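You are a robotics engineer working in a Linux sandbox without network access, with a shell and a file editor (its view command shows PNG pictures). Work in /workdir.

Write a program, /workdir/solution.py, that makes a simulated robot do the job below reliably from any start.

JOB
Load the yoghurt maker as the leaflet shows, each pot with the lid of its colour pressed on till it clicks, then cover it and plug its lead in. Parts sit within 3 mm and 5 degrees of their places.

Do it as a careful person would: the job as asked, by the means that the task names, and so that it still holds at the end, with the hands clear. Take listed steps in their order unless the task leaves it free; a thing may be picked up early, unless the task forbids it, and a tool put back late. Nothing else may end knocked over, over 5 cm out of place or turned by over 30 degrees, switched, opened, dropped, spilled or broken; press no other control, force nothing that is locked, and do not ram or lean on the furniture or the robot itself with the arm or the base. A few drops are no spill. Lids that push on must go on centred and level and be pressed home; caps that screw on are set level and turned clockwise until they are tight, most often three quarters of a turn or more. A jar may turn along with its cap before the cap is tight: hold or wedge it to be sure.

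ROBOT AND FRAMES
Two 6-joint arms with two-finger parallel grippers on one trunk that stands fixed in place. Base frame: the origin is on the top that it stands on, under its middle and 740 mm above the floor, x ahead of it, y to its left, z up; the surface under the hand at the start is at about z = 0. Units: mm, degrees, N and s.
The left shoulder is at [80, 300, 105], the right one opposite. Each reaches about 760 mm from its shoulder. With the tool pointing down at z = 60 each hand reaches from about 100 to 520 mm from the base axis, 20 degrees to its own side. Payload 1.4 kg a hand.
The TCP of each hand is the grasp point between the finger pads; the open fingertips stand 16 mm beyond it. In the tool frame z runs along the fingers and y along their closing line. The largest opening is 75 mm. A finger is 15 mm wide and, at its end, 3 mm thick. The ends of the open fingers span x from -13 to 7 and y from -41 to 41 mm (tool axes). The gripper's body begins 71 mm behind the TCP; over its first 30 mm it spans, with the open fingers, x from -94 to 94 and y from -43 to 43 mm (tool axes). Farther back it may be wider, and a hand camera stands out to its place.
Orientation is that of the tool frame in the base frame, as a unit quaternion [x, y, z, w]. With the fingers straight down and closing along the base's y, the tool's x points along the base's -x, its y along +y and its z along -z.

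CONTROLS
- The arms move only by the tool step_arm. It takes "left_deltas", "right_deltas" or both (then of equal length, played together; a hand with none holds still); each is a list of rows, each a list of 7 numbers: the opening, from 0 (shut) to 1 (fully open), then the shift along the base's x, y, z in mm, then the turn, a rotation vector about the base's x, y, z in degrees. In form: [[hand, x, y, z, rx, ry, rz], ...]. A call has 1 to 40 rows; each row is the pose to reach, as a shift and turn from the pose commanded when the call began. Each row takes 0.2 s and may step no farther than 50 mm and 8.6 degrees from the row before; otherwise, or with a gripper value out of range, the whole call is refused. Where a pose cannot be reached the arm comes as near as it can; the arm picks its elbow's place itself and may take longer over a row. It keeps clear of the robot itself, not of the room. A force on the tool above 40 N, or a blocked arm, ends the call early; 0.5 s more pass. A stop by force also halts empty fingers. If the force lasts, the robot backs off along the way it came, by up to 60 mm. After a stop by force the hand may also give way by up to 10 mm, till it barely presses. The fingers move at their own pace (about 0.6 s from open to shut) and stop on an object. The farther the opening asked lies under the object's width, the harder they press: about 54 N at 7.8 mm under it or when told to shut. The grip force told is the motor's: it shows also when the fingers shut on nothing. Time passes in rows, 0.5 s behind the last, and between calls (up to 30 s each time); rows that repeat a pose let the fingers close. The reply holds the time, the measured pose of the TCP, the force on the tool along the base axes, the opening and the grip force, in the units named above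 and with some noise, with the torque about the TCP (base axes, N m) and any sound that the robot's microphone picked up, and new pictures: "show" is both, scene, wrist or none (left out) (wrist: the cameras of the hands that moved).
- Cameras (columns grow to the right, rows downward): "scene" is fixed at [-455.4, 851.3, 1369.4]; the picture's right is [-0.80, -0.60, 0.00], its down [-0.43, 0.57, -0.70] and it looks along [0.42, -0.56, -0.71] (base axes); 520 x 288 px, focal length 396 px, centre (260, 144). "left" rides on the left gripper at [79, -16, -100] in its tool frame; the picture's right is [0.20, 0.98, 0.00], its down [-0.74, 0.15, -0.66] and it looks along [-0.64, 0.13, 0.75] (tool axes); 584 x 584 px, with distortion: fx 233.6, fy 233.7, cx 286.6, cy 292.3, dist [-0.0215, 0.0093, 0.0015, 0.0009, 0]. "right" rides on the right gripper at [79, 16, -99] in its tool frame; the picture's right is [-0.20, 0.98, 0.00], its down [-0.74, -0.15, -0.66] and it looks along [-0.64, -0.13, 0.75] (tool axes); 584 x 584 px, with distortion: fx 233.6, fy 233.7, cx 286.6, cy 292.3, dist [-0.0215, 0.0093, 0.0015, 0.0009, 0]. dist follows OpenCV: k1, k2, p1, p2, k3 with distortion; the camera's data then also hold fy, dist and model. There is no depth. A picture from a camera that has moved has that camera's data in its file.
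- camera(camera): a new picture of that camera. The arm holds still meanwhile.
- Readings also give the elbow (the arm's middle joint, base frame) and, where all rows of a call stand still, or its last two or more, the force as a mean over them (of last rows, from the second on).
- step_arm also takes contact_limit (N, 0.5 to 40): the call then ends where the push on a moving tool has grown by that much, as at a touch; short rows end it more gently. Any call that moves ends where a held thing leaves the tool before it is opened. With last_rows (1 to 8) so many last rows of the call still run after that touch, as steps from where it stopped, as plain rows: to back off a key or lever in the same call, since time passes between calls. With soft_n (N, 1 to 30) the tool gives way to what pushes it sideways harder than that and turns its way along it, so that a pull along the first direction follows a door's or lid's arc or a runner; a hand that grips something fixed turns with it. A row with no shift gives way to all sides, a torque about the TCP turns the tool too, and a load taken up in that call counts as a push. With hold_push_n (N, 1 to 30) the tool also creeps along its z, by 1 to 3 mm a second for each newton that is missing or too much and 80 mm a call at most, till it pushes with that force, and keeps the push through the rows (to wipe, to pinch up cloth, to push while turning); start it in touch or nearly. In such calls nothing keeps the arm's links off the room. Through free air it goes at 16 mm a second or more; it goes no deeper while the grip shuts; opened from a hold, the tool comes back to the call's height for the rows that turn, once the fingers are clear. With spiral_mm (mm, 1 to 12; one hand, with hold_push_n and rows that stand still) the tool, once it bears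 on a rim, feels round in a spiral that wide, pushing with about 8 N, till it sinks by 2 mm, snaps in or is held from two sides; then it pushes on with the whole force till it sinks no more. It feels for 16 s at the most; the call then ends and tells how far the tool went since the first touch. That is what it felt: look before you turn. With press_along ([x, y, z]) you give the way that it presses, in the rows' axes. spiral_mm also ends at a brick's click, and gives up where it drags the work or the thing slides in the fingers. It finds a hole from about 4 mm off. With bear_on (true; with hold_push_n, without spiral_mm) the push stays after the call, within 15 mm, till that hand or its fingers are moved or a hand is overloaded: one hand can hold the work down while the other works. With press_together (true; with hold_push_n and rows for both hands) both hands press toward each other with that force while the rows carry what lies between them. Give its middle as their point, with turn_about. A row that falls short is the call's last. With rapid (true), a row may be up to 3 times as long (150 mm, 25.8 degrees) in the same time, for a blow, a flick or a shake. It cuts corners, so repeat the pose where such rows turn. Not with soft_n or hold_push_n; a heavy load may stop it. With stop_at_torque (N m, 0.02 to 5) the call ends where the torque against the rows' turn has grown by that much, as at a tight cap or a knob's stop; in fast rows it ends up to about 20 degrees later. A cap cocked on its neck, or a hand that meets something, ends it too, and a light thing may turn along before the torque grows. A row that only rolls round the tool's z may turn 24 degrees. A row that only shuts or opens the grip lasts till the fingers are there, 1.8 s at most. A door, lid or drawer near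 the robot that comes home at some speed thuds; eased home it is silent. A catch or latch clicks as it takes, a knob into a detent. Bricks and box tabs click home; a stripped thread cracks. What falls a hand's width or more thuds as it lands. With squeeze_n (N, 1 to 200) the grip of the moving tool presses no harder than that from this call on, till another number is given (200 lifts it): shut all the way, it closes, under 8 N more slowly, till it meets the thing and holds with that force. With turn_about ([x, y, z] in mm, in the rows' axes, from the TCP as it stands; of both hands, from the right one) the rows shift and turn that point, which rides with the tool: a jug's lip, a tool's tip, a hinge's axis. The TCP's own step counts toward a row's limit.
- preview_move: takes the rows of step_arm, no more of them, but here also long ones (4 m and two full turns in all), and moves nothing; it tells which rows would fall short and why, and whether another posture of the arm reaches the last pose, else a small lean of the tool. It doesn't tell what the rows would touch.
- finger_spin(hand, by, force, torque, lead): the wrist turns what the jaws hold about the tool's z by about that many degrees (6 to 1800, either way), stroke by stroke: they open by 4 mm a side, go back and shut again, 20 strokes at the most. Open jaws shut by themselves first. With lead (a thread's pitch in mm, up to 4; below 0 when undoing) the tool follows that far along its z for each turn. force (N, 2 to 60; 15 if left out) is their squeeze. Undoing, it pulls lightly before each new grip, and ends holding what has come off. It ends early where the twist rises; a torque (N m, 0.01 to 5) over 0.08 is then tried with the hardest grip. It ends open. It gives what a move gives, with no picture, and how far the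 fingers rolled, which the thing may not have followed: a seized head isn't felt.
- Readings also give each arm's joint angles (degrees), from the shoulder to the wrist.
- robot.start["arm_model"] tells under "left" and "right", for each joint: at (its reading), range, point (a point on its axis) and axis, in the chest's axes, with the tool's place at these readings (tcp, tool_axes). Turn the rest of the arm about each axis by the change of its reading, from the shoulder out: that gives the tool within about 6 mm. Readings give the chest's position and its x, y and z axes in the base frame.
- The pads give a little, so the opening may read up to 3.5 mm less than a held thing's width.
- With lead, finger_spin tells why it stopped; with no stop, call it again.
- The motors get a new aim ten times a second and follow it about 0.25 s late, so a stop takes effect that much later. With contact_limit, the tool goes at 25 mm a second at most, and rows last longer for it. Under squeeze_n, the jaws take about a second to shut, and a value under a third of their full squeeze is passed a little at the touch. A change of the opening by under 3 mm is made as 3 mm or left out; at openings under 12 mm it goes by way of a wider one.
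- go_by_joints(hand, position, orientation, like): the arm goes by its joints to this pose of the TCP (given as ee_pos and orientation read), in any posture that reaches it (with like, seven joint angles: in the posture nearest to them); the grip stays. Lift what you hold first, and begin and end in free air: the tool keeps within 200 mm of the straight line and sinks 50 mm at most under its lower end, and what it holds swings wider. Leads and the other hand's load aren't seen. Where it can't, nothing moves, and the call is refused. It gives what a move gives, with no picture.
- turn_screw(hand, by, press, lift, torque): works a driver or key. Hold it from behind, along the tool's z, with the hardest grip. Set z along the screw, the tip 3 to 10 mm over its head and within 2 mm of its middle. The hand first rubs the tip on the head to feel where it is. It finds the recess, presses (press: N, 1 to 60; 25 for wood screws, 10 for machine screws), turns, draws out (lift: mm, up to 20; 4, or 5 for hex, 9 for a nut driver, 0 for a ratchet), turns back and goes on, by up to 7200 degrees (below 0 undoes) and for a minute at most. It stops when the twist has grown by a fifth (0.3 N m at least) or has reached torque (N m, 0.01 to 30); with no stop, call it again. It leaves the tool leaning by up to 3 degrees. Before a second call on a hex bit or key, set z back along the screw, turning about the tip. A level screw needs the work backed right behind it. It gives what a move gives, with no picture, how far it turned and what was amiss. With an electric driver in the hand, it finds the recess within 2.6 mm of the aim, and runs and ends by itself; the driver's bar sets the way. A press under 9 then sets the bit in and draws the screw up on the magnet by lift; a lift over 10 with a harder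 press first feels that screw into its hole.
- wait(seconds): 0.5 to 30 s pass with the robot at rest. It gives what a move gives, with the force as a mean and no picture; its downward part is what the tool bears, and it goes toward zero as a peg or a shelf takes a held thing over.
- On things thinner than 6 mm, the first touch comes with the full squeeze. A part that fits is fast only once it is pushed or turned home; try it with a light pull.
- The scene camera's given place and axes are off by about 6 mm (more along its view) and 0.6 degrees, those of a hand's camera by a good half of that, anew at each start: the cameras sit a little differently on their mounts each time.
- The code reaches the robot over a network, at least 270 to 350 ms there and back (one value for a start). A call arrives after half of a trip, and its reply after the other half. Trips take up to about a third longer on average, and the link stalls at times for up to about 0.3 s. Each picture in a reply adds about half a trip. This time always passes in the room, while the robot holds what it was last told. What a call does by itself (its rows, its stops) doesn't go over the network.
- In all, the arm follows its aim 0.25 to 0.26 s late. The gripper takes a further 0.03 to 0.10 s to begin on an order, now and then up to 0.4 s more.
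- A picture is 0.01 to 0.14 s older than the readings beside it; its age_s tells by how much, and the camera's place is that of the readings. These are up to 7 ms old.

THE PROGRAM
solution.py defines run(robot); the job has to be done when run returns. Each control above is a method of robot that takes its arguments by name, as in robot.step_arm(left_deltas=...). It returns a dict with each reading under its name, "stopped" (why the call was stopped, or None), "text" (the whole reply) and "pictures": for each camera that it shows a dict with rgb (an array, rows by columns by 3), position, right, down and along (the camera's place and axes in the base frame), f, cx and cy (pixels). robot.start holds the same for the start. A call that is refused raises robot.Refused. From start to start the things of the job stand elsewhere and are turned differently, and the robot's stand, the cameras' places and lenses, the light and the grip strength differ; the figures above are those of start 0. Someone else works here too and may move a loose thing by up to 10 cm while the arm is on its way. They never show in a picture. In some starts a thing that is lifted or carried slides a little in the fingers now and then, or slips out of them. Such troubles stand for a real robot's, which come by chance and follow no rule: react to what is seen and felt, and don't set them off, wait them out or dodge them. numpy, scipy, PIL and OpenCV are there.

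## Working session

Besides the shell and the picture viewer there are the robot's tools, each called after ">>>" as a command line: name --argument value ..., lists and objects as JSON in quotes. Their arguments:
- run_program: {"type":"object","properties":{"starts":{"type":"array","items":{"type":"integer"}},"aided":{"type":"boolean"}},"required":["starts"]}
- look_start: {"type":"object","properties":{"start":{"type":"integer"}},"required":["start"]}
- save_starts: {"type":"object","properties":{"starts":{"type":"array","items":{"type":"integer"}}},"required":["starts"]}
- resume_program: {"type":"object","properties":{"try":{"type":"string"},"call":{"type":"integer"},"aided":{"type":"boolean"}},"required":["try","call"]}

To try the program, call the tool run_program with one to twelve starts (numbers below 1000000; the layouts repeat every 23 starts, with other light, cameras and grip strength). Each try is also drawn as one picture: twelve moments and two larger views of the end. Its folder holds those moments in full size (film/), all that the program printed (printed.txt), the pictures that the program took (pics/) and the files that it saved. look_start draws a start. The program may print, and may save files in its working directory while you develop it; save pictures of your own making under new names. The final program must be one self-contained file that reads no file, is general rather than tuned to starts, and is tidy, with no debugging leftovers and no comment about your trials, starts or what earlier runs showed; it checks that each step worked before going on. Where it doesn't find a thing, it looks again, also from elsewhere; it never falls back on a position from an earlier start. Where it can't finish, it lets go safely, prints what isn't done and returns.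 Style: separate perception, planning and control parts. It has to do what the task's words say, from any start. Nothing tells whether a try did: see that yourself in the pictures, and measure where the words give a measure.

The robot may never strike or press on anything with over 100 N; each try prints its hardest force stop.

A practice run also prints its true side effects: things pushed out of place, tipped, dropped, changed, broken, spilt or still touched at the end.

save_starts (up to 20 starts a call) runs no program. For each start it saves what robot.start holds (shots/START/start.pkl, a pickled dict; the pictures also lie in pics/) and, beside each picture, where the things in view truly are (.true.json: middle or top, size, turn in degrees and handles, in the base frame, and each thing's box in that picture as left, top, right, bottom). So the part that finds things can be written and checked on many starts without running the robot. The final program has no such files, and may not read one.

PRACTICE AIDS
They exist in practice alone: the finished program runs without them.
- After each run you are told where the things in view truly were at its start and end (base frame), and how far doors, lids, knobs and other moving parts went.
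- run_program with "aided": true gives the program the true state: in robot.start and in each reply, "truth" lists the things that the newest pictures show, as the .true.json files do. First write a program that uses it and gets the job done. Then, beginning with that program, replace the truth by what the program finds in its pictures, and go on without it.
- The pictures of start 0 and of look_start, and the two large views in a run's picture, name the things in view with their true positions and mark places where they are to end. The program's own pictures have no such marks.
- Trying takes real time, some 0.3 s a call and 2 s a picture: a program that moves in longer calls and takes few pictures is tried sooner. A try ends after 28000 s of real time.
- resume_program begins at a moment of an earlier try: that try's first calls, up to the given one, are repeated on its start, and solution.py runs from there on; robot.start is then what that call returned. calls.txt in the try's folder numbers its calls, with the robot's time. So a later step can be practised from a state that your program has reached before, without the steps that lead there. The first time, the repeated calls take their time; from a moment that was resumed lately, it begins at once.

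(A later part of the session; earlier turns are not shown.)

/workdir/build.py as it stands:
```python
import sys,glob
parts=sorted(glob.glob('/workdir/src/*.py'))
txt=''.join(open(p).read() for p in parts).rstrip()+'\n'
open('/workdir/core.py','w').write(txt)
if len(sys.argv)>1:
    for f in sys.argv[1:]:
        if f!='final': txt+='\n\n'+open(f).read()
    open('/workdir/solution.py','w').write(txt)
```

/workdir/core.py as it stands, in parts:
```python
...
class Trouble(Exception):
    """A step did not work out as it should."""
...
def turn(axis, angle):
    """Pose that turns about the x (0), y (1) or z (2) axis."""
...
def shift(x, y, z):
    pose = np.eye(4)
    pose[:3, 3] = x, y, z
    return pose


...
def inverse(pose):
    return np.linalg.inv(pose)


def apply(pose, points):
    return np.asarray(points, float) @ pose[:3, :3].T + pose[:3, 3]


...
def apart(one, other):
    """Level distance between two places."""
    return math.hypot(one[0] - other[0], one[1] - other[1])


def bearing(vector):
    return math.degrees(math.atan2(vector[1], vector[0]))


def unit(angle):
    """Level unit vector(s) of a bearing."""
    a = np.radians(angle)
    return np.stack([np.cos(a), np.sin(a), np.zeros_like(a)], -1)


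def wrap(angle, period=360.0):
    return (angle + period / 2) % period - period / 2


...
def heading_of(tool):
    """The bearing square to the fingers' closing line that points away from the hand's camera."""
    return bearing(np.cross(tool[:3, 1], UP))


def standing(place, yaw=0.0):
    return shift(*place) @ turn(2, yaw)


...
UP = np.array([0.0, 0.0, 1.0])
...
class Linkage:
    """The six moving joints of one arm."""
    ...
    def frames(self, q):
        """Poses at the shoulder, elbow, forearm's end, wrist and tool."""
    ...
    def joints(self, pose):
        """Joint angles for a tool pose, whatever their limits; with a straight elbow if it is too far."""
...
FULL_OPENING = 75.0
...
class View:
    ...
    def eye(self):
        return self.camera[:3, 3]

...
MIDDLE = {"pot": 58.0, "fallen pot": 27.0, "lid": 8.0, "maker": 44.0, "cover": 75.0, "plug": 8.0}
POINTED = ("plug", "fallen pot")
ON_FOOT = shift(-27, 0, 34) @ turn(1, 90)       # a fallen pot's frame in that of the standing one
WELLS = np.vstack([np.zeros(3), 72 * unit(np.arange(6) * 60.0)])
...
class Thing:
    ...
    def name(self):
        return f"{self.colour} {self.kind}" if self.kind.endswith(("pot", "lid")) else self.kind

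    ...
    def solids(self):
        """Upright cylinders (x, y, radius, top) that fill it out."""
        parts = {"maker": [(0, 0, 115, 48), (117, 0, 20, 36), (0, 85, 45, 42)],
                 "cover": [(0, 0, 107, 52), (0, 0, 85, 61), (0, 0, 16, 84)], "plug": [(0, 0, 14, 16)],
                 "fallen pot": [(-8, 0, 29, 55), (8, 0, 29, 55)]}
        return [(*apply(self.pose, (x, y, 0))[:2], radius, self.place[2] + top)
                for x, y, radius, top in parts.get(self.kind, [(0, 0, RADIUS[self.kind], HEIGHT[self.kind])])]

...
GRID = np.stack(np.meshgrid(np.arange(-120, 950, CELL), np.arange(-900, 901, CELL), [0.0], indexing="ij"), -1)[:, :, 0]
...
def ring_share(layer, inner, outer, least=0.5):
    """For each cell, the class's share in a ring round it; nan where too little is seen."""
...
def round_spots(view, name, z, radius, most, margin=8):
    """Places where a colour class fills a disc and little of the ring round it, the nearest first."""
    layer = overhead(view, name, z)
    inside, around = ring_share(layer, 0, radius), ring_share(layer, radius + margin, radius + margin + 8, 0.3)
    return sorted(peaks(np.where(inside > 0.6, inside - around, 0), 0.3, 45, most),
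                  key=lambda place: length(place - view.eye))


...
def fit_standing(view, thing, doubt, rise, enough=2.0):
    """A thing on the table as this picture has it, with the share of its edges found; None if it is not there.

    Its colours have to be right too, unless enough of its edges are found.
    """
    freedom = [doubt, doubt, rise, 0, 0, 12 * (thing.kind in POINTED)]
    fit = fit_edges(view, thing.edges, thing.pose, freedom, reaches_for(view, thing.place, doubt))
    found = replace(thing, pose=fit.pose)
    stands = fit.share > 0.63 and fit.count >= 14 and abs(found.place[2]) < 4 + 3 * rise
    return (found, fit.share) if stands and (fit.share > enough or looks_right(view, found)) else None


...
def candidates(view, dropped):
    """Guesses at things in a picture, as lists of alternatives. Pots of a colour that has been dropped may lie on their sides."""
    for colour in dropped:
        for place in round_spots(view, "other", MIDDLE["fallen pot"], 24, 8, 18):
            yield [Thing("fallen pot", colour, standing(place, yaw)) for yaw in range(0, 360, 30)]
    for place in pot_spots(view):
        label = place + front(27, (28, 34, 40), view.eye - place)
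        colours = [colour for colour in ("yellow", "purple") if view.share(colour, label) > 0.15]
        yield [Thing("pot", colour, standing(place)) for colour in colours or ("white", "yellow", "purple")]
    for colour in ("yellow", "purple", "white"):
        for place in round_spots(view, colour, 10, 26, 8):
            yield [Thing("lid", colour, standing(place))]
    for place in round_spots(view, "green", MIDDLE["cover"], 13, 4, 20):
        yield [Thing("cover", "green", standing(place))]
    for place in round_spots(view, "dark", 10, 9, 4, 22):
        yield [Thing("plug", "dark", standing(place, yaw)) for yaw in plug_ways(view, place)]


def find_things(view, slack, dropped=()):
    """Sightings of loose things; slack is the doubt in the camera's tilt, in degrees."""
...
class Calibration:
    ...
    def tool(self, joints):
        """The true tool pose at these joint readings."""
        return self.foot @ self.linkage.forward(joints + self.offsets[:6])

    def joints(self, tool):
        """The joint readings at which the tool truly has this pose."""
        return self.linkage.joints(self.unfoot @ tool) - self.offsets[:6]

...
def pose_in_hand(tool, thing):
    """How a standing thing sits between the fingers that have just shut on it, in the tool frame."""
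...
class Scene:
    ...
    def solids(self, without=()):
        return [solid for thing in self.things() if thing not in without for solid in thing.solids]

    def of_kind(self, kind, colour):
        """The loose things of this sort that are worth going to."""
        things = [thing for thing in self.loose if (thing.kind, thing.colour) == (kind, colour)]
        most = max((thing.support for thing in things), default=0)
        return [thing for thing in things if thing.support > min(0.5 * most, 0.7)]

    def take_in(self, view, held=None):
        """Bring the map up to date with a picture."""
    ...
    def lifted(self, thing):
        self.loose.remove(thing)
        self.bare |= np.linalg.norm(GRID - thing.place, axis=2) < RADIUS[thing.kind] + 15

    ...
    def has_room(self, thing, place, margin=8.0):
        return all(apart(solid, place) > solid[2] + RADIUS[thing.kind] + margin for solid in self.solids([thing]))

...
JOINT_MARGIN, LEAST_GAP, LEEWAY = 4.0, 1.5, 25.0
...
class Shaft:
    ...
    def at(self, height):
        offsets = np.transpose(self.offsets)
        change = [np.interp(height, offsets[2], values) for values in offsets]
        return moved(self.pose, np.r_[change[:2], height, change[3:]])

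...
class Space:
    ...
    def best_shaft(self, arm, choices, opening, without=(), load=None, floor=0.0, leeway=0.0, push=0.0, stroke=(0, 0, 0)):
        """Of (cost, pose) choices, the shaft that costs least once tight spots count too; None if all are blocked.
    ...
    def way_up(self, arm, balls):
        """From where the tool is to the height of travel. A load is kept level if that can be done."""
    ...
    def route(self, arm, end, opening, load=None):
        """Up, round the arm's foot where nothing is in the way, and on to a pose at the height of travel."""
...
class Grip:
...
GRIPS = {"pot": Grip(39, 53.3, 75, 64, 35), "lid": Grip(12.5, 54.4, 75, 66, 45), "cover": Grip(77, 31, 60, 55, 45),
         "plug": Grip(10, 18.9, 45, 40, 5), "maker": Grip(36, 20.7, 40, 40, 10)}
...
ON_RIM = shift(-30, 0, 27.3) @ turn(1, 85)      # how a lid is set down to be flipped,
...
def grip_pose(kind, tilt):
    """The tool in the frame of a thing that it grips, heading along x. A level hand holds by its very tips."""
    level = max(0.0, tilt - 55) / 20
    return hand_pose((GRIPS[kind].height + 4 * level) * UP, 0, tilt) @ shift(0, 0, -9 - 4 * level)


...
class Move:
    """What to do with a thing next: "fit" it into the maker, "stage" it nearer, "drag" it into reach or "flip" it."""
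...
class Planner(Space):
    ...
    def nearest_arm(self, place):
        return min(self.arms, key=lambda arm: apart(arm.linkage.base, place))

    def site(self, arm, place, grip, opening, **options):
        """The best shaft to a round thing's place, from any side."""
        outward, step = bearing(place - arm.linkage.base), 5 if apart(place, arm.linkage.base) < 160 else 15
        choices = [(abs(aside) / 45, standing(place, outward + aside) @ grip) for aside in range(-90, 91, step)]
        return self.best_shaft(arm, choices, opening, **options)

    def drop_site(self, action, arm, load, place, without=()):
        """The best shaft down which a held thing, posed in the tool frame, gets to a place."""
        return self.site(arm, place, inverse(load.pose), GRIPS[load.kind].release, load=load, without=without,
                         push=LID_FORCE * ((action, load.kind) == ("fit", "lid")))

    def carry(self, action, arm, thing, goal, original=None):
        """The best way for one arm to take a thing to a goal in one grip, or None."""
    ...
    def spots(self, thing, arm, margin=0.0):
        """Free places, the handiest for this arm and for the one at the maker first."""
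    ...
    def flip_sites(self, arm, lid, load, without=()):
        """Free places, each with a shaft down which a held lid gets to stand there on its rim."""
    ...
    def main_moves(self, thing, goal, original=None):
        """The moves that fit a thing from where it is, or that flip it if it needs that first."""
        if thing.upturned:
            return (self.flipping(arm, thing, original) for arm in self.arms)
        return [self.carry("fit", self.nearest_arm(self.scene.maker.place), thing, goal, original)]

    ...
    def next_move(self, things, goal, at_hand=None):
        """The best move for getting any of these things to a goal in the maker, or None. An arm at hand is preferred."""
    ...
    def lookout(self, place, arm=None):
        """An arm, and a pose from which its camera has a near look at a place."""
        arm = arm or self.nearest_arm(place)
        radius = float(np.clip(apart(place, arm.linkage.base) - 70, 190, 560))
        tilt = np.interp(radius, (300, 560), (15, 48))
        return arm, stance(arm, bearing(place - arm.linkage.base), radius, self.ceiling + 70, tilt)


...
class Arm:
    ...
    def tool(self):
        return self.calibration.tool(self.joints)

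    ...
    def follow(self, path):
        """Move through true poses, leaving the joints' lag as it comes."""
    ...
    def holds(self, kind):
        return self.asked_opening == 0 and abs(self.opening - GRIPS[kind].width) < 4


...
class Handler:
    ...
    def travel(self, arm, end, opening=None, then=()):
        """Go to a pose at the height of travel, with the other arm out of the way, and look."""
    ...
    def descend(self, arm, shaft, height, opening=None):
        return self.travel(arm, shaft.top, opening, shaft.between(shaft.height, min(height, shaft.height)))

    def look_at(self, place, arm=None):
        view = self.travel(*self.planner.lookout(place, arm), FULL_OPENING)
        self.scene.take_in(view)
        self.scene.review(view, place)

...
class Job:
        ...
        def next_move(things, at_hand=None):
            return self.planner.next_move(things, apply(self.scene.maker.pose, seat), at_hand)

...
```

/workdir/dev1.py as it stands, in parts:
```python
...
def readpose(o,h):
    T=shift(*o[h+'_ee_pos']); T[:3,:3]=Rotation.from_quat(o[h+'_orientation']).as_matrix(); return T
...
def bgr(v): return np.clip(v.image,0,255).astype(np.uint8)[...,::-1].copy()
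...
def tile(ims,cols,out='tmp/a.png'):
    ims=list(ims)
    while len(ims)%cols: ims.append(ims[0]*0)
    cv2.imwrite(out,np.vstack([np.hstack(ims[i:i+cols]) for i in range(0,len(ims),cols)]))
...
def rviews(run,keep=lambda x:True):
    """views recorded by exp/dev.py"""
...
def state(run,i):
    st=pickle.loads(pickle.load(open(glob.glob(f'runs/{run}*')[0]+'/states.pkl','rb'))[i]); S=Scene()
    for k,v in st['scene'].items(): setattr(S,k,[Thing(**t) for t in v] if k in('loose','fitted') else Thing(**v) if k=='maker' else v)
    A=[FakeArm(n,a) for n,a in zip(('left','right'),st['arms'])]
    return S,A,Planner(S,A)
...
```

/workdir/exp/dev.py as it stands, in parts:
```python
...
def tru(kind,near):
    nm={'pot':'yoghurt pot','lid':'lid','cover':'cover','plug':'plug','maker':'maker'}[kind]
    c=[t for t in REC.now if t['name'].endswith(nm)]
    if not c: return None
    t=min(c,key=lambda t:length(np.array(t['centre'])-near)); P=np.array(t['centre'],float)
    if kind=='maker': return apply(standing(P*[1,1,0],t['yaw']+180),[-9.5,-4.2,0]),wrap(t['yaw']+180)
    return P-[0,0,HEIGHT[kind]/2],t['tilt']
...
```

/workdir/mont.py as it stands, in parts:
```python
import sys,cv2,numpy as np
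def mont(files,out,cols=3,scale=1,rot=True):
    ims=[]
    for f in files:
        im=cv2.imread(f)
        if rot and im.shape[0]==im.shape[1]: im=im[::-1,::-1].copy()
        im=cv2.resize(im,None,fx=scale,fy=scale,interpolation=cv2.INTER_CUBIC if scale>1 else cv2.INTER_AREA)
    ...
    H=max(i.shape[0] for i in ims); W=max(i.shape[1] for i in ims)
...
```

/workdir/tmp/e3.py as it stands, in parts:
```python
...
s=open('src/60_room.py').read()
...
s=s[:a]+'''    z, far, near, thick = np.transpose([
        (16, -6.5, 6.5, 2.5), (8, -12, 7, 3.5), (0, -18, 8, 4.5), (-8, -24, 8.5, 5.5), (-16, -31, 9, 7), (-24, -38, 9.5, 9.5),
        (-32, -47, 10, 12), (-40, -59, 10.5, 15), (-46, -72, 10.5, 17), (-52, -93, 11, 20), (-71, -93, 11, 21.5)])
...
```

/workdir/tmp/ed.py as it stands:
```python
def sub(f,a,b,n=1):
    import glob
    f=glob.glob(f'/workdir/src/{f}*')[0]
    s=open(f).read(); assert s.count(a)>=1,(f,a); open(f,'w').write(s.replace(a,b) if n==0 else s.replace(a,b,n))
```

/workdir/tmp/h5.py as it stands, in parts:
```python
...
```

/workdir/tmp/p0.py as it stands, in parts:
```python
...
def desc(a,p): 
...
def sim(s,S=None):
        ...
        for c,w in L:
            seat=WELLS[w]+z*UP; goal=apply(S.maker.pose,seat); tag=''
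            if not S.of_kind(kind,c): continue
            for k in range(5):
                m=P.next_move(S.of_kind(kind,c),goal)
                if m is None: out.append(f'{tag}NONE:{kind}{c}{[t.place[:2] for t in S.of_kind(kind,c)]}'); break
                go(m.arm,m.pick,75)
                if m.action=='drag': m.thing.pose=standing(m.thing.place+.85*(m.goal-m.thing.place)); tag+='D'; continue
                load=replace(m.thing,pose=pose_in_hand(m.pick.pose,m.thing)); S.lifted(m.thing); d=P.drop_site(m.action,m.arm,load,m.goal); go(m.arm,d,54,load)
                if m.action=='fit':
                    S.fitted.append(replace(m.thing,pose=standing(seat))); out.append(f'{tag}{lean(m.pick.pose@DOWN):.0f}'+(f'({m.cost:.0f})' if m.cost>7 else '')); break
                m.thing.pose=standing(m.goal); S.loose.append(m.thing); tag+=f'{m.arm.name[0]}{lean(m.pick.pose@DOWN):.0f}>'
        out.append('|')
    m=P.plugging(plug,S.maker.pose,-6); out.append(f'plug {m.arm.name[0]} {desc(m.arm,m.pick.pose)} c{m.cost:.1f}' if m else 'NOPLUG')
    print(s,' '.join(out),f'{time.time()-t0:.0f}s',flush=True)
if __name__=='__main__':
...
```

```bash
cd /workdir && PYTHONPATH=tmp python3 - <<'E'
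from ed import sub
sub('45','''    """Guesses at things in a picture, as lists of alternatives. Pots of a colour that has been dropped may lie on their sides."""
    for colour in dropped:
        for place in round_spots(view, "other", MIDDLE["fallen pot"], 24, 8, 18):
            yield [Thing("fallen pot", colour, standing(place, yaw)) for yaw in range(0, 360, 30)]''','''    """Guesses at things in a picture, as lists of alternatives; dropped holds the colours of pots that may have tipped."""
    for colour in dropped:
        for place in round_spots(view, "other", MIDDLE["fallen pot"], 34, 8):
            yield [Thing("fallen pot", colour, standing(place + aside, yaw))
                   for yaw in range(0, 360, 30) for aside in 4 * unit(np.array([yaw, yaw + 180]))]''')
sub('45','''    stands = fit.share > 0.63 and''','''    stands = fit.share > (0.72 if thing.kind == "fallen pot" else 0.63) and''')
E
./py tmp/h5.py
```

```text
1 48 white 2.9s [('fallen pot', 'white', array([ 1., -1.]), -142, 0.94, np.float64(3.5))]
1 50 white 2.6s [('fallen pot', 'white', array([ 2., -2.]), -142, 0.96, np.float64(3.5))]
1 52 white 2.2s [('fallen pot', 'white', array([ 1., -2.]), -142, 0.95, np.float64(3.4))]
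1 75 white 2.9s [('fallen pot', 'white', array([ 2., -1.]), -143, 0.87, np.float64(3.2))]
1 79 white 2.9s [('fallen pot', 'white', array([ 2., -1.]), -142, 0.91, np.float64(3.6))]
7 47 white 3.4s [('fallen pot', 'white', array([-12.,  -1.]), -27, 0.85, np.float64(3.3))]
7 49 white 3.1s [('fallen pot', 'white', array([-13.,  -1.]), -27, 0.88, np.float64(3.3))]
7 51 white 3.2s [('fallen pot', 'white', array([-12.,  -1.]), -27, 0.76, np.float64(3.1))]
10 47 white 4.2s [('fallen pot', 'white', array([10.,  1.]), 3, 0.86, np.float64(3.7))]
10 49 white 3.3s [('fallen pot', 'white', array([10.,  1.]), 3, 0.89, np.float64(3.6))]
10 51 white 3.4s [('fallen pot', 'white', array([9., 1.]), 3, 0.88, np.float64(4.2))]
10 76 white 3.6s [('fallen pot', 'white', array([12., -0.]), 3, 0.95, np.float64(3.7))]
10 76 yellow 2.9s [('fallen pot', 'yellow', array([17.,  1.]), -154, 0.99, np.float64(4.3))]
10 78 white 4.2s [('fallen pot', 'white', array([12.,  1.]), 3, 0.96, np.float64(3.7))]
10 78 yellow 4.0s [('fallen pot', 'yellow', array([18.,  2.]), -153, 1.0, np.float64(4.3))]
10 80 yellow 3.1s [('fallen pot', 'yellow', array([19.,  1.]), -153, 0.95, np.float64(3.3))]
10 109 white 2.7s [('fallen pot', 'white', array([13., -0.]), 3, 0.91, np.float64(4.5))]
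10 109 yellow 2.6s [('fallen pot', 'yellow', array([19.,  1.]), -153, 0.85, np.float64(4.9))]
10 111 white 2.4s [('fallen pot', 'white', array([13., -0.]), 3, 0.88, np.float64(4.5))]
10 111 yellow 2.6s [('fallen pot', 'yellow', array([19.,  1.]), -152, 0.89, np.float64(5.0))]
10 113 white 2.9s [('fallen pot', 'white', array([12., -0.]), 3, 0.9, np.float64(4.3))]
10 113 yellow 3.0s [('fallen pot', 'yellow', array([18.,  1.]), -153, 0.94, np.float64(4.8))]
15 49 white 3.0s [('fallen pot', 'white', array([ 1., -5.]), 21, 0.89, np.float64(4.0))]
15 51 white 3.0s []
15 53 white 3.3s [('fallen pot', 'white', array([-0., -5.]), 22, 0.9, np.float64(4.5))]
15 55 white 3.1s [('fallen pot', 'white', array([ 2., -7.]), 21, 0.81, np.float64(5.3))]
15 57 white 2.9s [('fallen pot', 'white', array([ 1., -8.]), 21, 0.74, np.float64(5.5))]
15 71 white 2.9s []
15 106 purple 3.3s [('fallen pot', 'purple', array([ 4., -4.]), -167, 0.92, np.float64(3.6))]
15 108 purple 3.0s [('fallen pot', 'purple', array([ 4., -4.]), -167, 0.94, np.float64(3.4))]
15 110 purple 2.6s [('fallen pot', 'purple', array([ 4., -4.]), -166, 0.97, np.float64(3.7))]
117 161 purple 2.9s [('fallen pot', 'purple', array([3., 2.]), 163, 0.9, np.float64(5.8))]
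117 163 purple 3.7s [('fallen pot', 'purple', array([2., 2.]), 163, 0.89, np.float64(6.9))]
117 169 purple 3.7s [('fallen pot', 'purple', array([ 2., -1.]), 162, 0.82, np.float64(6.1))]
117 171 purple 2.6s [('fallen pot', 'purple', array([ 4., -1.]), 162, 0.83, np.float64(3.1))]
```

```bash
cd /workdir && PYTHONPATH=tmp python3 - <<'E'
from ed import sub
sub('45','''def candidates(view, dropped):
    """Guesses at things in a picture, as lists of alternatives; dropped holds the colours of pots that may have tipped."""
    for colour in dropped:
        for place in round_spots(view, "other", MIDDLE["fallen pot"], 34, 8):
            yield [Thing("fallen pot", colour, standing(place + aside, yaw))
                   for yaw in range(0, 360, 30) for aside in 4 * unit(np.array([yaw, yaw + 180]))]''','''def candidates(view, missing):
    """Guesses at things in a picture, as lists of alternatives. A missing pot may lie on its side."""
    if missing and missing.kind.endswith("pot"):
        for place in round_spots(view, "other", MIDDLE["fallen pot"], 34, 8):
            yield [Thing("fallen pot", missing.colour, standing(place + along * unit(yaw), yaw))
                   for yaw, along in product(range(0, 360, 30), (-4, 4))]''')
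sub('45','''def find_things(view, slack, dropped=()):''','''def find_things(view, slack, missing=None):''')
sub('45','''candidates(view, dropped):''','''candidates(view, missing):''')
sub('40','''    @property
    def blocker(self):''','''    def is_a(self, kind, colour):
        return self.kind.endswith(kind) and self.colour == colour

    @property
    def blocker(self):''')
sub('55','''    pose = inverse(tool) @ standing(thing.place, heading_of(tool) + 180 * (thing.kind == "plug"))
''','''    backwards = thing.kind in POINTED and unit(heading_of(tool)) @ thing.pose[:3, 0] < 0
    pose = inverse(tool) @ standing(thing.place, heading_of(tool) + 180 * backwards)
''')
sub('55','''if (thing.kind, thing.colour) == (kind, colour)]
        most''','''if thing.is_a(kind, colour)]
        most''')
sub('55','''    def take_in(self, view, held=None):''','''    def take_in(self, view, held=None, missing=None):''')
sub('55','''find_things(view, 0.7):''','''find_things(view, 0.7, missing):''')
sub('65','''GRIPS = {"pot": Grip(39, 53.3, 75, 64, 35), "lid": Grip(12.5, 54.4, 75, 66, 45), "cover": Grip(77, 31, 60, 55, 45),
         "plug": Grip(10, 18.9, 45, 40, 5), "maker": Grip(36, 20.7, 40, 40, 10)}''','''GRIPS = {"pot": Grip(39, 53.3, 75, 64, 35), "fallen pot": Grip(27, 53.3, 75, 64, 0), "lid": Grip(12.5, 54.4, 75, 66, 45),
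         "cover": Grip(77, 31, 60, 55, 45), "plug": Grip(10, 18.9, 45, 40, 5), "maker": Grip(36, 20.7, 40, 40, 10)}''')
sub('65','''ON_RIM = shift(-30, 0, 27.3) @ turn(1, 85)      # how a lid is set down to be flipped,
FLIP_STROKE, FLIP_TILT = (55, 0, -8), 45        # the way that the hand then goes, and its lean when it takes the lid
''','''# For what lies the wrong way up: the hand's lean when it takes it, how it is set down, and the hand's way from there.
FLIPS = {"lid": (45, shift(-30, 0, 27.3) @ turn(1, 85), (55, 0, -8)), "fallen pot": (48, ON_FOOT, (0, 0, 0))}
''')
sub('65','''    def site(self, arm, place, grip, opening, **options):
        """The best shaft to a round thing's place, from any side."""
        outward, step = bearing(place - arm.linkage.base), 5 if apart(place, arm.linkage.base) < 160 else 15
        choices = [(abs(aside) / 45, standing(place, outward + aside) @ grip) for aside in range(-90, 91, step)]
        return self.best_shaft(arm, choices, opening, **options)
''','''    def site(self, arm, place, grip, opening, headings=(), **options):
        """The best shaft to a thing's place, with one of these headings or else from any side."""
        outward, step = bearing(place - arm.linkage.base), 5 if apart(place, arm.linkage.base) < 160 else 15
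        asides = [wrap(heading - outward) for heading in headings] or range(-90, 91, step)
        choices = [(abs(aside) / 45, standing(place, outward + aside) @ grip) for aside in asides]
        return self.best_shaft(arm, choices, opening, **options)

    def pick_site(self, arm, thing, tilt, opening, original, sides=(0, 180)):
        """The best shaft to a thing, which may stand in for an original elsewhere. One that is not round is taken across."""
        headings = [bearing(thing.pose[:, 0]) + side for side in sides if thing.kind in POINTED]
        return self.site(arm, thing.place, grip_pose(thing.kind, tilt), opening, headings, without=[original],
                         floor=thing.place[2], leeway=LEEWAY * bool(headings))
''')
sub('65','''            grip = grip_pose(thing.kind, tilt)
            pick = self.site(arm, thing.place, grip, opening, without=[original], floor=thing.place[2])
            drop = pick and self.drop_site(action, arm, replace(thing, pose=inverse(grip)), goal, [thing, original])
''','''            pick = self.pick_site(arm, thing, tilt, opening, original)
            drop = pick and self.drop_site(action, arm, in_hand(pick.pose, thing), goal, [thing, original])
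''')
sub('65','''    def flip_sites(self, arm, lid, load, without=()):
        """Free places, each with a shaft down which a held lid gets to stand there on its rim."""
        grip = ON_RIM @ inverse(load.pose)
        for spot in self.spots(lid, arm, 40):
            shaft = self.site(arm, spot, grip, GRIPS["lid"].release, load=load, without=without, leeway=LEEWAY,
                              stroke=FLIP_STROKE @ grip[:3, :3])
            if shaft:
                yield spot, shaft

    def flipping(self, arm, lid, original=None):
        """A move that takes an upturned lid in a grip in which it can be turned over, or None."""
        grip = grip_pose("lid", FLIP_TILT)
        pick = self.site(arm, lid.place, grip, FULL_OPENING, without=[original], floor=lid.place[2])
        if pick and any(self.flip_sites(arm, lid, replace(lid, pose=inverse(grip)), [lid, original])):
            return Move("flip", arm, lid, pick, lid.place, pick.cost)
        return None
''','''    def flip_sites(self, arm, thing, load, without=()):
        """Free places, each with a shaft down which a held lid gets to stand on its rim, or a fallen pot on its foot."""
        _, set_down, stroke = FLIPS[thing.kind]
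        grip = set_down @ inverse(load.pose)
        for spot in self.spots(thing, arm, 40):
            shaft = self.site(arm, spot, grip, GRIPS[thing.kind].release, load=load, without=without, leeway=LEEWAY,
                              stroke=stroke @ grip[:3, :3])
            if shaft:
                yield spot, shaft

    def flipping(self, arm, thing, original=None):
        """A move that takes an upturned lid or a fallen pot in a grip in which it can be set right, or None."""
        pick = self.pick_site(arm, thing, FLIPS[thing.kind][0], FULL_OPENING, original, sides=(0,))
        if pick and any(self.flip_sites(arm, thing, in_hand(pick.pose, thing), [thing, original])):
            return Move("flip", arm, thing, pick, thing.place, pick.cost)
        return None
''')
sub('65','''        if thing.upturned:
''','''        if thing.upturned or thing.kind == "fallen pot":
''')
sub('65','''        if not self.carry("stage", arm, thing, thing.place):
            return None
        for spot in self.spots(thing, arm):
            move = self.carry("stage", arm, thing, spot)
            if move and any(self.main_moves(replace(thing, pose=standing(spot)), goal, thing)):
''','''        if thing.kind not in POINTED and not self.carry("stage", arm, thing, thing.place):
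            return None
        for spot in self.spots(thing, arm):
            move, there = self.carry("stage", arm, thing, spot), standing(spot, bearing(spot - arm.linkage.base))
            if move and any(self.main_moves(replace(thing, pose=there), goal, thing)):
''')
sub('65','''thing.kind != "pot" and self.dragging''','''thing.kind in ("lid", "cover") and self.dragging''')
sub('55','''def pose_in_hand(tool, thing):
    """How a standing thing sits between the fingers that have just shut on it, in the tool frame."""''','''def in_hand(tool, thing):
    """A thing on the table as it sits between fingers that shut on it, posed in the tool frame."""''')
sub('55','''np.transpose([np.cross(across, up), across, up]), 0.0
    return pose''','''np.transpose([np.cross(across, up), across, up]), 0.0
    return replace(thing, pose=pose)''')
sub('75','''replace(thing, pose=pose_in_hand(arm.tool, thing)), shaft''','''in_hand(arm.tool, thing), shaft''')
sub('75','''    def look_at(self, place, arm=None):
        view = self.travel(*self.planner.lookout(place, arm), FULL_OPENING)
        self.scene.take_in(view)''','''    def look_at(self, place, arm=None, missing=None):
        view = self.travel(*self.planner.lookout(place, arm), FULL_OPENING)
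        self.scene.take_in(view, missing=missing)''')
sub('75','''        """Stand an upturned lid on its rim and wheel it over between the fingers, which hold it only lightly for that."""
        arm = move.arm
''','''        """Take an upturned lid or a fallen pot, and set it right at a free place."""
        arm = move.arm
''')
sub('75','''            raise Trouble("there is no room to turn the lid over")
        self.descend(arm, shaft, 25)''','''            raise Trouble(f"there is no room to set the {move.thing.name} right")
        if move.thing.kind == "lid":
            self.wheel_over(arm, shaft, spot)
        else:
            arm.load = replace(arm.load, kind="pot", pose=arm.load.pose @ inverse(ON_FOOT))
            self.set_down(arm, shaft)

    def wheel_over(self, arm, shaft, spot):
        """Stand the held lid on its rim and wheel it over between the fingers, which hold it only lightly for that."""
        self.descend(arm, shaft, 25)''')
sub('75','''        """After trouble: rise clear, with the fingers open unless they still hold their load."""
        for arm in self.arms:
            if arm.load and not arm.holds(arm.load.kind):
                self.scene.hints.append(arm.tool[:3, 3] * [1, 1, 0])
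                arm.load = None
''','''        """After trouble: rise clear, with the fingers open unless they still hold their load, and look for what fell."""
        for arm in self.arms:
            lost, place = arm.load and not arm.holds(arm.load.kind) and arm.load, arm.tool[:3, 3] * [1, 1, 0]
            if lost:
                self.scene.hints.append(place)
                arm.load = None
''')
sub('75','''                arm.follow(self.planner.way_up(arm, balls))

    def put_back''','''                arm.follow(self.planner.way_up(arm, balls))
            if lost:
                self.look_at(place, arm, lost)

    def put_back''')
sub('80','''        known = [thing.place for thing in self.scene.loose if (thing.kind, thing.colour) == (kind, colour)]
''','''        missing = Thing(kind, colour, np.eye(4))
        known = [thing.place for thing in self.scene.loose if thing.is_a(kind, colour)]
''')
sub('80','''look_at(*places.pop(0))''','''look_at(*places.pop(0), missing)''')
sub('80','''no {Thing(kind, colour, np.eye(4)).name} is''','''no {missing.name} is''')
E
sed -i 's/load=replace(m.thing,pose=pose_in_hand(m.pick.pose,m.thing))/load=in_hand(m.pick.pose,m.thing)/' tmp/p0.py
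sed -i "s/'pot':'yoghurt pot',/'pot':'yoghurt pot','fallen pot':'yoghurt pot',/" exp/dev.py
cat > tmp/h7.py <<'E'
from dev1 import *
rs=np.random.default_rng(int(sys.argv[1]))
for run in sys.argv[2:]:
  for k in range(8):
    S,A,P=state(run,3); t0=time.time()
    pots=[t for t in S.of_kind('pot','purple')]; t=pots[rs.integers(len(pots))]
    for o in pots: S.loose.remove(o)
    S.loose+=[replace(o,colour='yellow') for o in pots if o is not t]
    S.bare|=np.linalg.norm(GRID-t.place,axis=2)<45
    while True:
        f=Thing('fallen pot','purple',standing(t.place+rs.uniform(-50,50,3)*[1,1,0],rs.uniform(0,360)),2,2)
        if S.has_room(f,f.place,-8): break
    S.loose.append(f); goal=apply(S.maker.pose,WELLS[2]+24*UP); a=P.nearest_arm(f.place)
    out=[f'r{apart(f.place,a.linkage.base):.0f} yaw{wrap(bearing(f.pose[:,0])-bearing(f.place-a.linkage.base)):.0f}']
    for j in range(5):
        m=P.next_move([f],goal)
        if not m: out.append('NONE'); break
        a=m.arm; out.append(f'{m.action} {a.name[0]} {desc(a,m.pick.pose)} c{m.cost:.0f}')
        try:
            P.route(a,m.pick.top,75); load=in_hand(m.pick.pose,f); S.lifted(f); a.tool=m.pick.at(min(60,m.pick.height)); a.load=load
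            if m.action=='stage':
                d=P.drop_site('stage',a,load,m.goal); P.route(a,d.top,54,load); f.pose=d.pose@load.pose; S.loose.append(f); a.tool=d.top; a.load=None
            else:
                spot,d=min(P.flip_sites(a,f,load),key=lambda s:s[1].cost); a.load=load=replace(load,kind='pot',pose=load.pose@inverse(ON_FOOT))
                r=P.route(a,d.top,54,load); out.append(f'{desc(a,d.pose)} c{d.cost:.0f} r{apart(spot,a.linkage.base):.0f} n{len(r)}'); break
        except Trouble as e: out.append(str(e)); break
    print(run,' > '.join(out),f'{time.time()-t0:.0f}s',flush=True)
E
./py tmp/h7.py 0 068_start100 068_start101 068_start105 069_start113
```

```text
068_start100 r387 yaw44 > flip r t48/45 c1 > t42/-89 c2 r287 n36 1s
068_start100 r367 yaw-69 > NONE 2s
068_start100 r342 yaw31 > flip r t48/32 c1 > t42/-89 c2 r265 n35 1s
068_start100 r419 yaw102 > stage r t10/102 c5 > flip r t48/0 c1 > t42/-89 c2 r287 n26 1s
068_start100 r390 yaw-175 > NONE 3s
068_start100 r352 yaw-81 > flip r t48/-82 c3 > t42/89 c2 r300 n36 0s
068_start100 r379 yaw30 > flip r t48/31 c1 > t42/-89 c2 r287 n34 0s
068_start100 r369 yaw173 > stage r t15/-7 c6 > stage r t15/-90 c5 > flip r t48/0 c1 > t42/-89 c2 r265 n27 2s
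068_start101 r345 yaw131 > stage l t15/51 c6 > stage l t15/-90 c5 > flip l t48/0 c1 > t42/89 c2 r277 n47 5s
068_start101 r563 yaw-125 > NONE 3s
068_start101 r530 yaw-69 > stage l t30/-3 c4 > flip l t48/0 c1 > t42/89 c2 r277 n47 2s
068_start101 r542 yaw-7 > flip r t48/-7 c1 > t42/-89 c2 r256 n44 0s
068_start101 r300 yaw33 > stage r t0/33 c7 > flip r t48/0 c1 > t42/-89 c2 r256 n44 4s
068_start101 r208 yaw-32 > stage r t15/-33 c3 > flip r t48/0 c3 > t42/-89 c2 r256 n42 2s
068_start101 r243 yaw-83 > stage l t15/53 c4 > flip l t48/0 c1 > t42/89 c2 r277 n47 2s
068_start101 r199 yaw-79 > stage l t15/49 c4 > flip l t48/0 c1 > t42/89 c2 r277 n47 1s
068_start105 r306 yaw-90 > stage l t15/-90 c5 > flip l t48/0 c1 > t42/89 c2 r308 n44 1s
068_start105 r274 yaw-157 > stage r t15/83 c4 > flip r t48/0 c1 > t42/-89 c2 r270 n39 6s
068_start105 r534 yaw-75 > NONE 1s
068_start105 r305 yaw-108 > flip l t48/16 c1 > t42/89 c2 r308 n47 0s
068_start105 r590 yaw-11 > NONE 2s
068_start105 r258 yaw-127 > flip l t48/-2 c1 > t42/89 c2 r308 n51 0s
068_start105 r510 yaw3 > stage l t15/3 c4 > flip l t48/0 c1 > t42/89 c2 r329 n33 1s
068_start105 r248 yaw-64 > stage l t15/90 c5 > flip l t48/0 c1 > t42/89 c2 r329 n33 2s
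069_start113 r288 yaw-82 > stage l t15/41 c4 > flip l t48/0 c3 > t42/89 c2 r234 n45 1s
069_start113 r298 yaw67 > flip r t48/68 c2 > t42/-73 c2 r215 n39 1s
069_start113 r452 yaw46 > stage r t15/46 c4 > flip r t48/0 c2 > t42/-74 c2 r242 n40 2s
069_start113 r450 yaw78 > flip r t48/79 c2 > t42/-74 c2 r227 n42 0s
069_start113 r325 yaw55 > flip r t48/56 c2 > t42/-73 c2 r218 n39 1s
069_start113 r439 yaw-50 > stage l t15/29 c3 > flip l t48/0 c3 > t42/89 c2 r234 n45 1s
069_start113 r439 yaw20 > flip r t48/21 c1 > t42/-74 c2 r227 n37 0s
069_start113 r444 yaw-100 > stage l t15/-21 c4 > flip l t48/0 c3 > t42/89 c2 r234 n45 1s
```

```bash
cd /workdir && cat > tmp/h8.py <<'E'
from dev1 import *
V,log=pickle.load(open('runs/070_start7/views.pkl','rb'))
for n,o in log:
    if n in (69,70): 
        T=readpose(o,'right'); L=Linkage('right'); q=L.joints(T); print(n,q,[f[:3,3] for f in L.frames(q)],o['left_ee_pos'])
E
./py tmp/h8.py
```

```text
69 [ -1.77   6.05  97.6   77.38 116.31 -70.28] [array([  79.99, -300.62,  105.  ]), array([ 107.82, -301.48,  367.53]), array([ 359.94, -309.28,  368.01]), array([ 358.61, -309.24,  294.02]), array([ 338. , -419.5,  163.6])] [155.0, 465.1, 170.0]
70 [ -1.68   6.52 107.72  67.22 116.43 -70.74] [array([  79.99, -300.59,  105.  ]), array([ 109.96, -301.46,  367.29]), array([ 357.88, -308.72,  321.4 ]), array([ 355.99, -308.66,  247.42]), array([ 334.9, -419.3,  117.4])] [154.8, 465.2, 170.0]
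```

```bash
cd /workdir && ls shots | tr '\n' ' '; ls shots/7/pics runs/070_start7/film | head -30; python3 mont.py 2 1.5 shots/7/pics/*scene*.png shots/9/pics/*scene*.png shots/1/pics/*scene*.png shots/12/pics/*scene*.png
```

```text
0 1 10 11 12 13 14 15 16 17 18 19 2 20 21 22 23 24 25 26 27 28 29 3 30 31 32 33 34 35 36 37 38 39 4 5 6 7 8 9 runs/070_start7/film:
00_0s.png
01_11s.png
02_30s.png
03_41s.png
04_54s.png
05_97s.png
06_114s.png
07_140s.png
08_158s.png
09_177s.png
10_216s.png
11_229s.png

shots/7/pics:
000_left.json
000_left.png
000_left.true.json
000_right.json
000_right.png
000_right.true.json
000_scene.json
000_scene.png
000_scene.true.json
```

View /workdir/tmp/a.png

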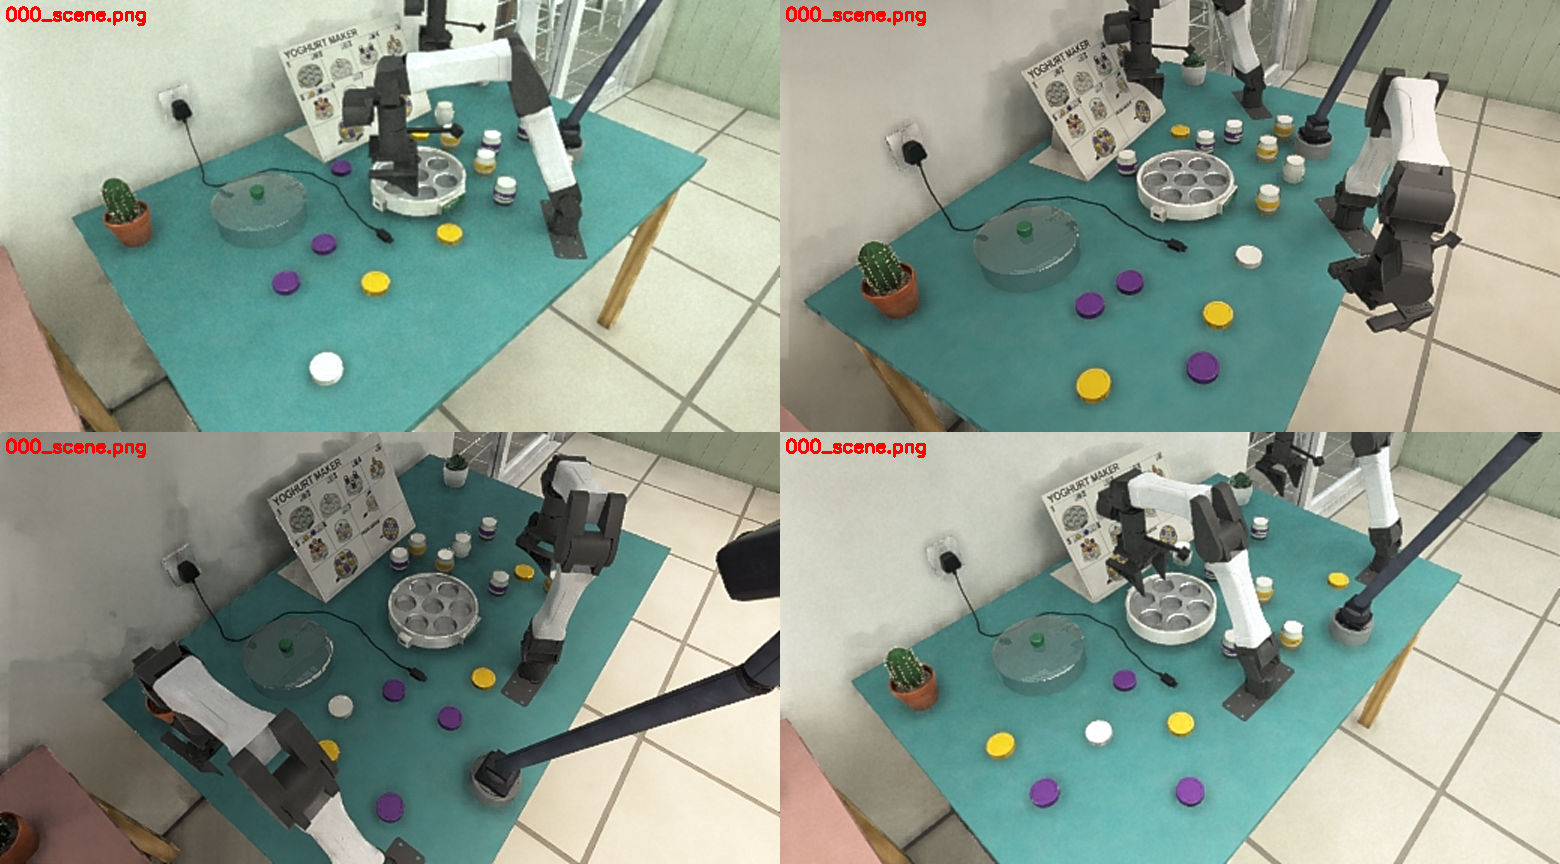

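```bash
cd /workdir && cat > tmp/h9.py <<'E'
from dev1 import *
def ray(s,u,v,z):
    p=pickle.load(open(f'shots/{s}/start.pkl','rb'))['pictures']['scene']
    d=np.array(p['along'])+np.array(p['right'])*(u-p['cx'])/p['f']+np.array(p['down'])*(v-p['cy'])/p['f']; o=np.array(p['position'])
    return o+d*(z-o[2])/d[2]
print('9 small',ray(9,(1193-780)/1.5,80/1.5,0),[ray(9,(1195-780)/1.5,52/1.5,z) for z in (80,120,160)])
print('1 small',ray(1,455/1.5,(483-432)/1.5,0),[ray(1,455/1.5,(455-432)/1.5,z) for z in (80,120,160)])
print('9 big',ray(9,(893-780)/1.5,305/1.5,0),[ray(9,(875-780)/1.5,243/1.5,z) for z in (120,160,200)])
print('12 big',ray(12,(915-780)/1.5,(700-432)/1.5,0))
R=rviews('070_start7',lambda x:x['arm']=='right')
ks=list(R)[:6]+list(R)[-2:]
tile([cv2.resize(bgr(R[k])[::-1,::-1],(380,380)) for k in ks],4)
E
./py tmp/h9.py
```

```text
9 small [ 201.87 -494.02    0.  ] [array([ 184.33, -539.02,   80.  ]), array([ 213.22, -444.26,  120.  ]), array([ 242.12, -349.5 ,  160.  ])]
1 small [ 661.4  -874.52    0.  ] [array([ 693.48, -906.98,   80.  ]), array([ 658.81, -844.11,  120.  ]), array([ 624.13, -781.23,  160.  ])]
9 big [1038.55  319.92    0.  ] [array([1036.54,  271.43,  120.  ]), array([1012.97,  320.58,  160.  ]), array([989.39, 369.72, 200.  ])]
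12 big [607.05 854.61  -0.  ]
```

View /workdir/tmp/a.png

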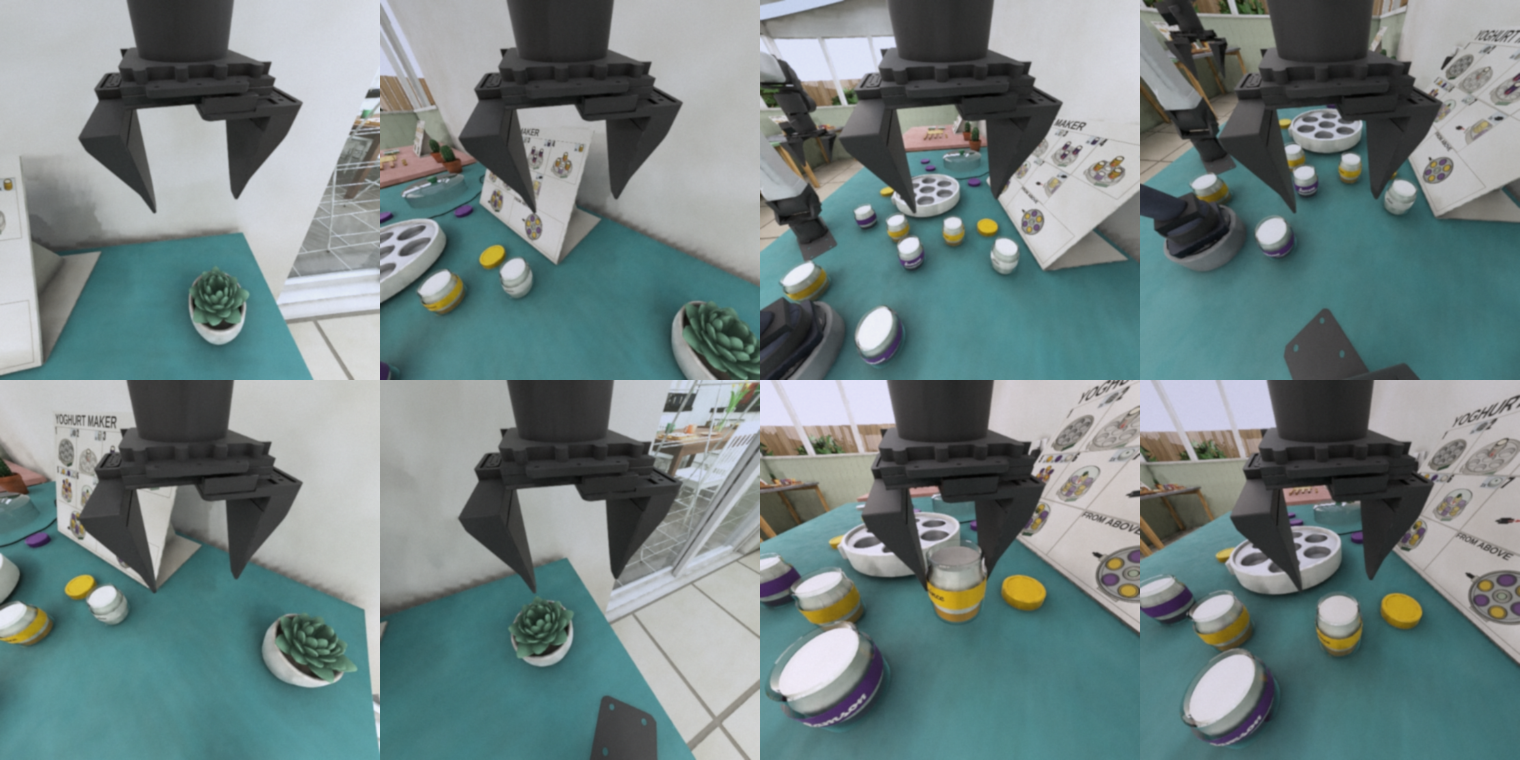

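```bash
cd /workdir && cat > tmp/h10.py <<'E'
from dev1 import *
ims=[]
for run,st in (('068_start101',3),('068_start105',3),('068_start100',3),('068_start104',3),('068_start101',11),('068_start100',11)):
    S,A,P=state(run,st)
    known=S.bare.copy()
    for x,y,size,_ in S.solids(): known|=np.hypot(GRID[...,0]-x,GRID[...,1]-y)<size+30
    sh=ring_share((known.astype(np.float32),np.ones(known.shape,np.float32)),0,150)
    im=np.dstack([known*120,S.bare*120,np.nan_to_num(sh>.9)*120]).astype(np.uint8)
    t=Thing('fallen pot','white',standing((200,0,0)))
    im=np.ascontiguousarray(cv2.resize(im,None,fx=1.5,fy=1.5))
    for a,c in zip(A,((0,255,255),(255,255,255))):
        for i,s in enumerate(P.spots(t,a,40)):
            cv2.putText(im,str(i),(int((s[1]+900)/5*1.5)-3,int((s[0]+120)/5*1.5)+3),0,.35,c)
    ims.append(im)
tile(ims,3)
E
./py tmp/h10.py
```

```text
(no output)
```

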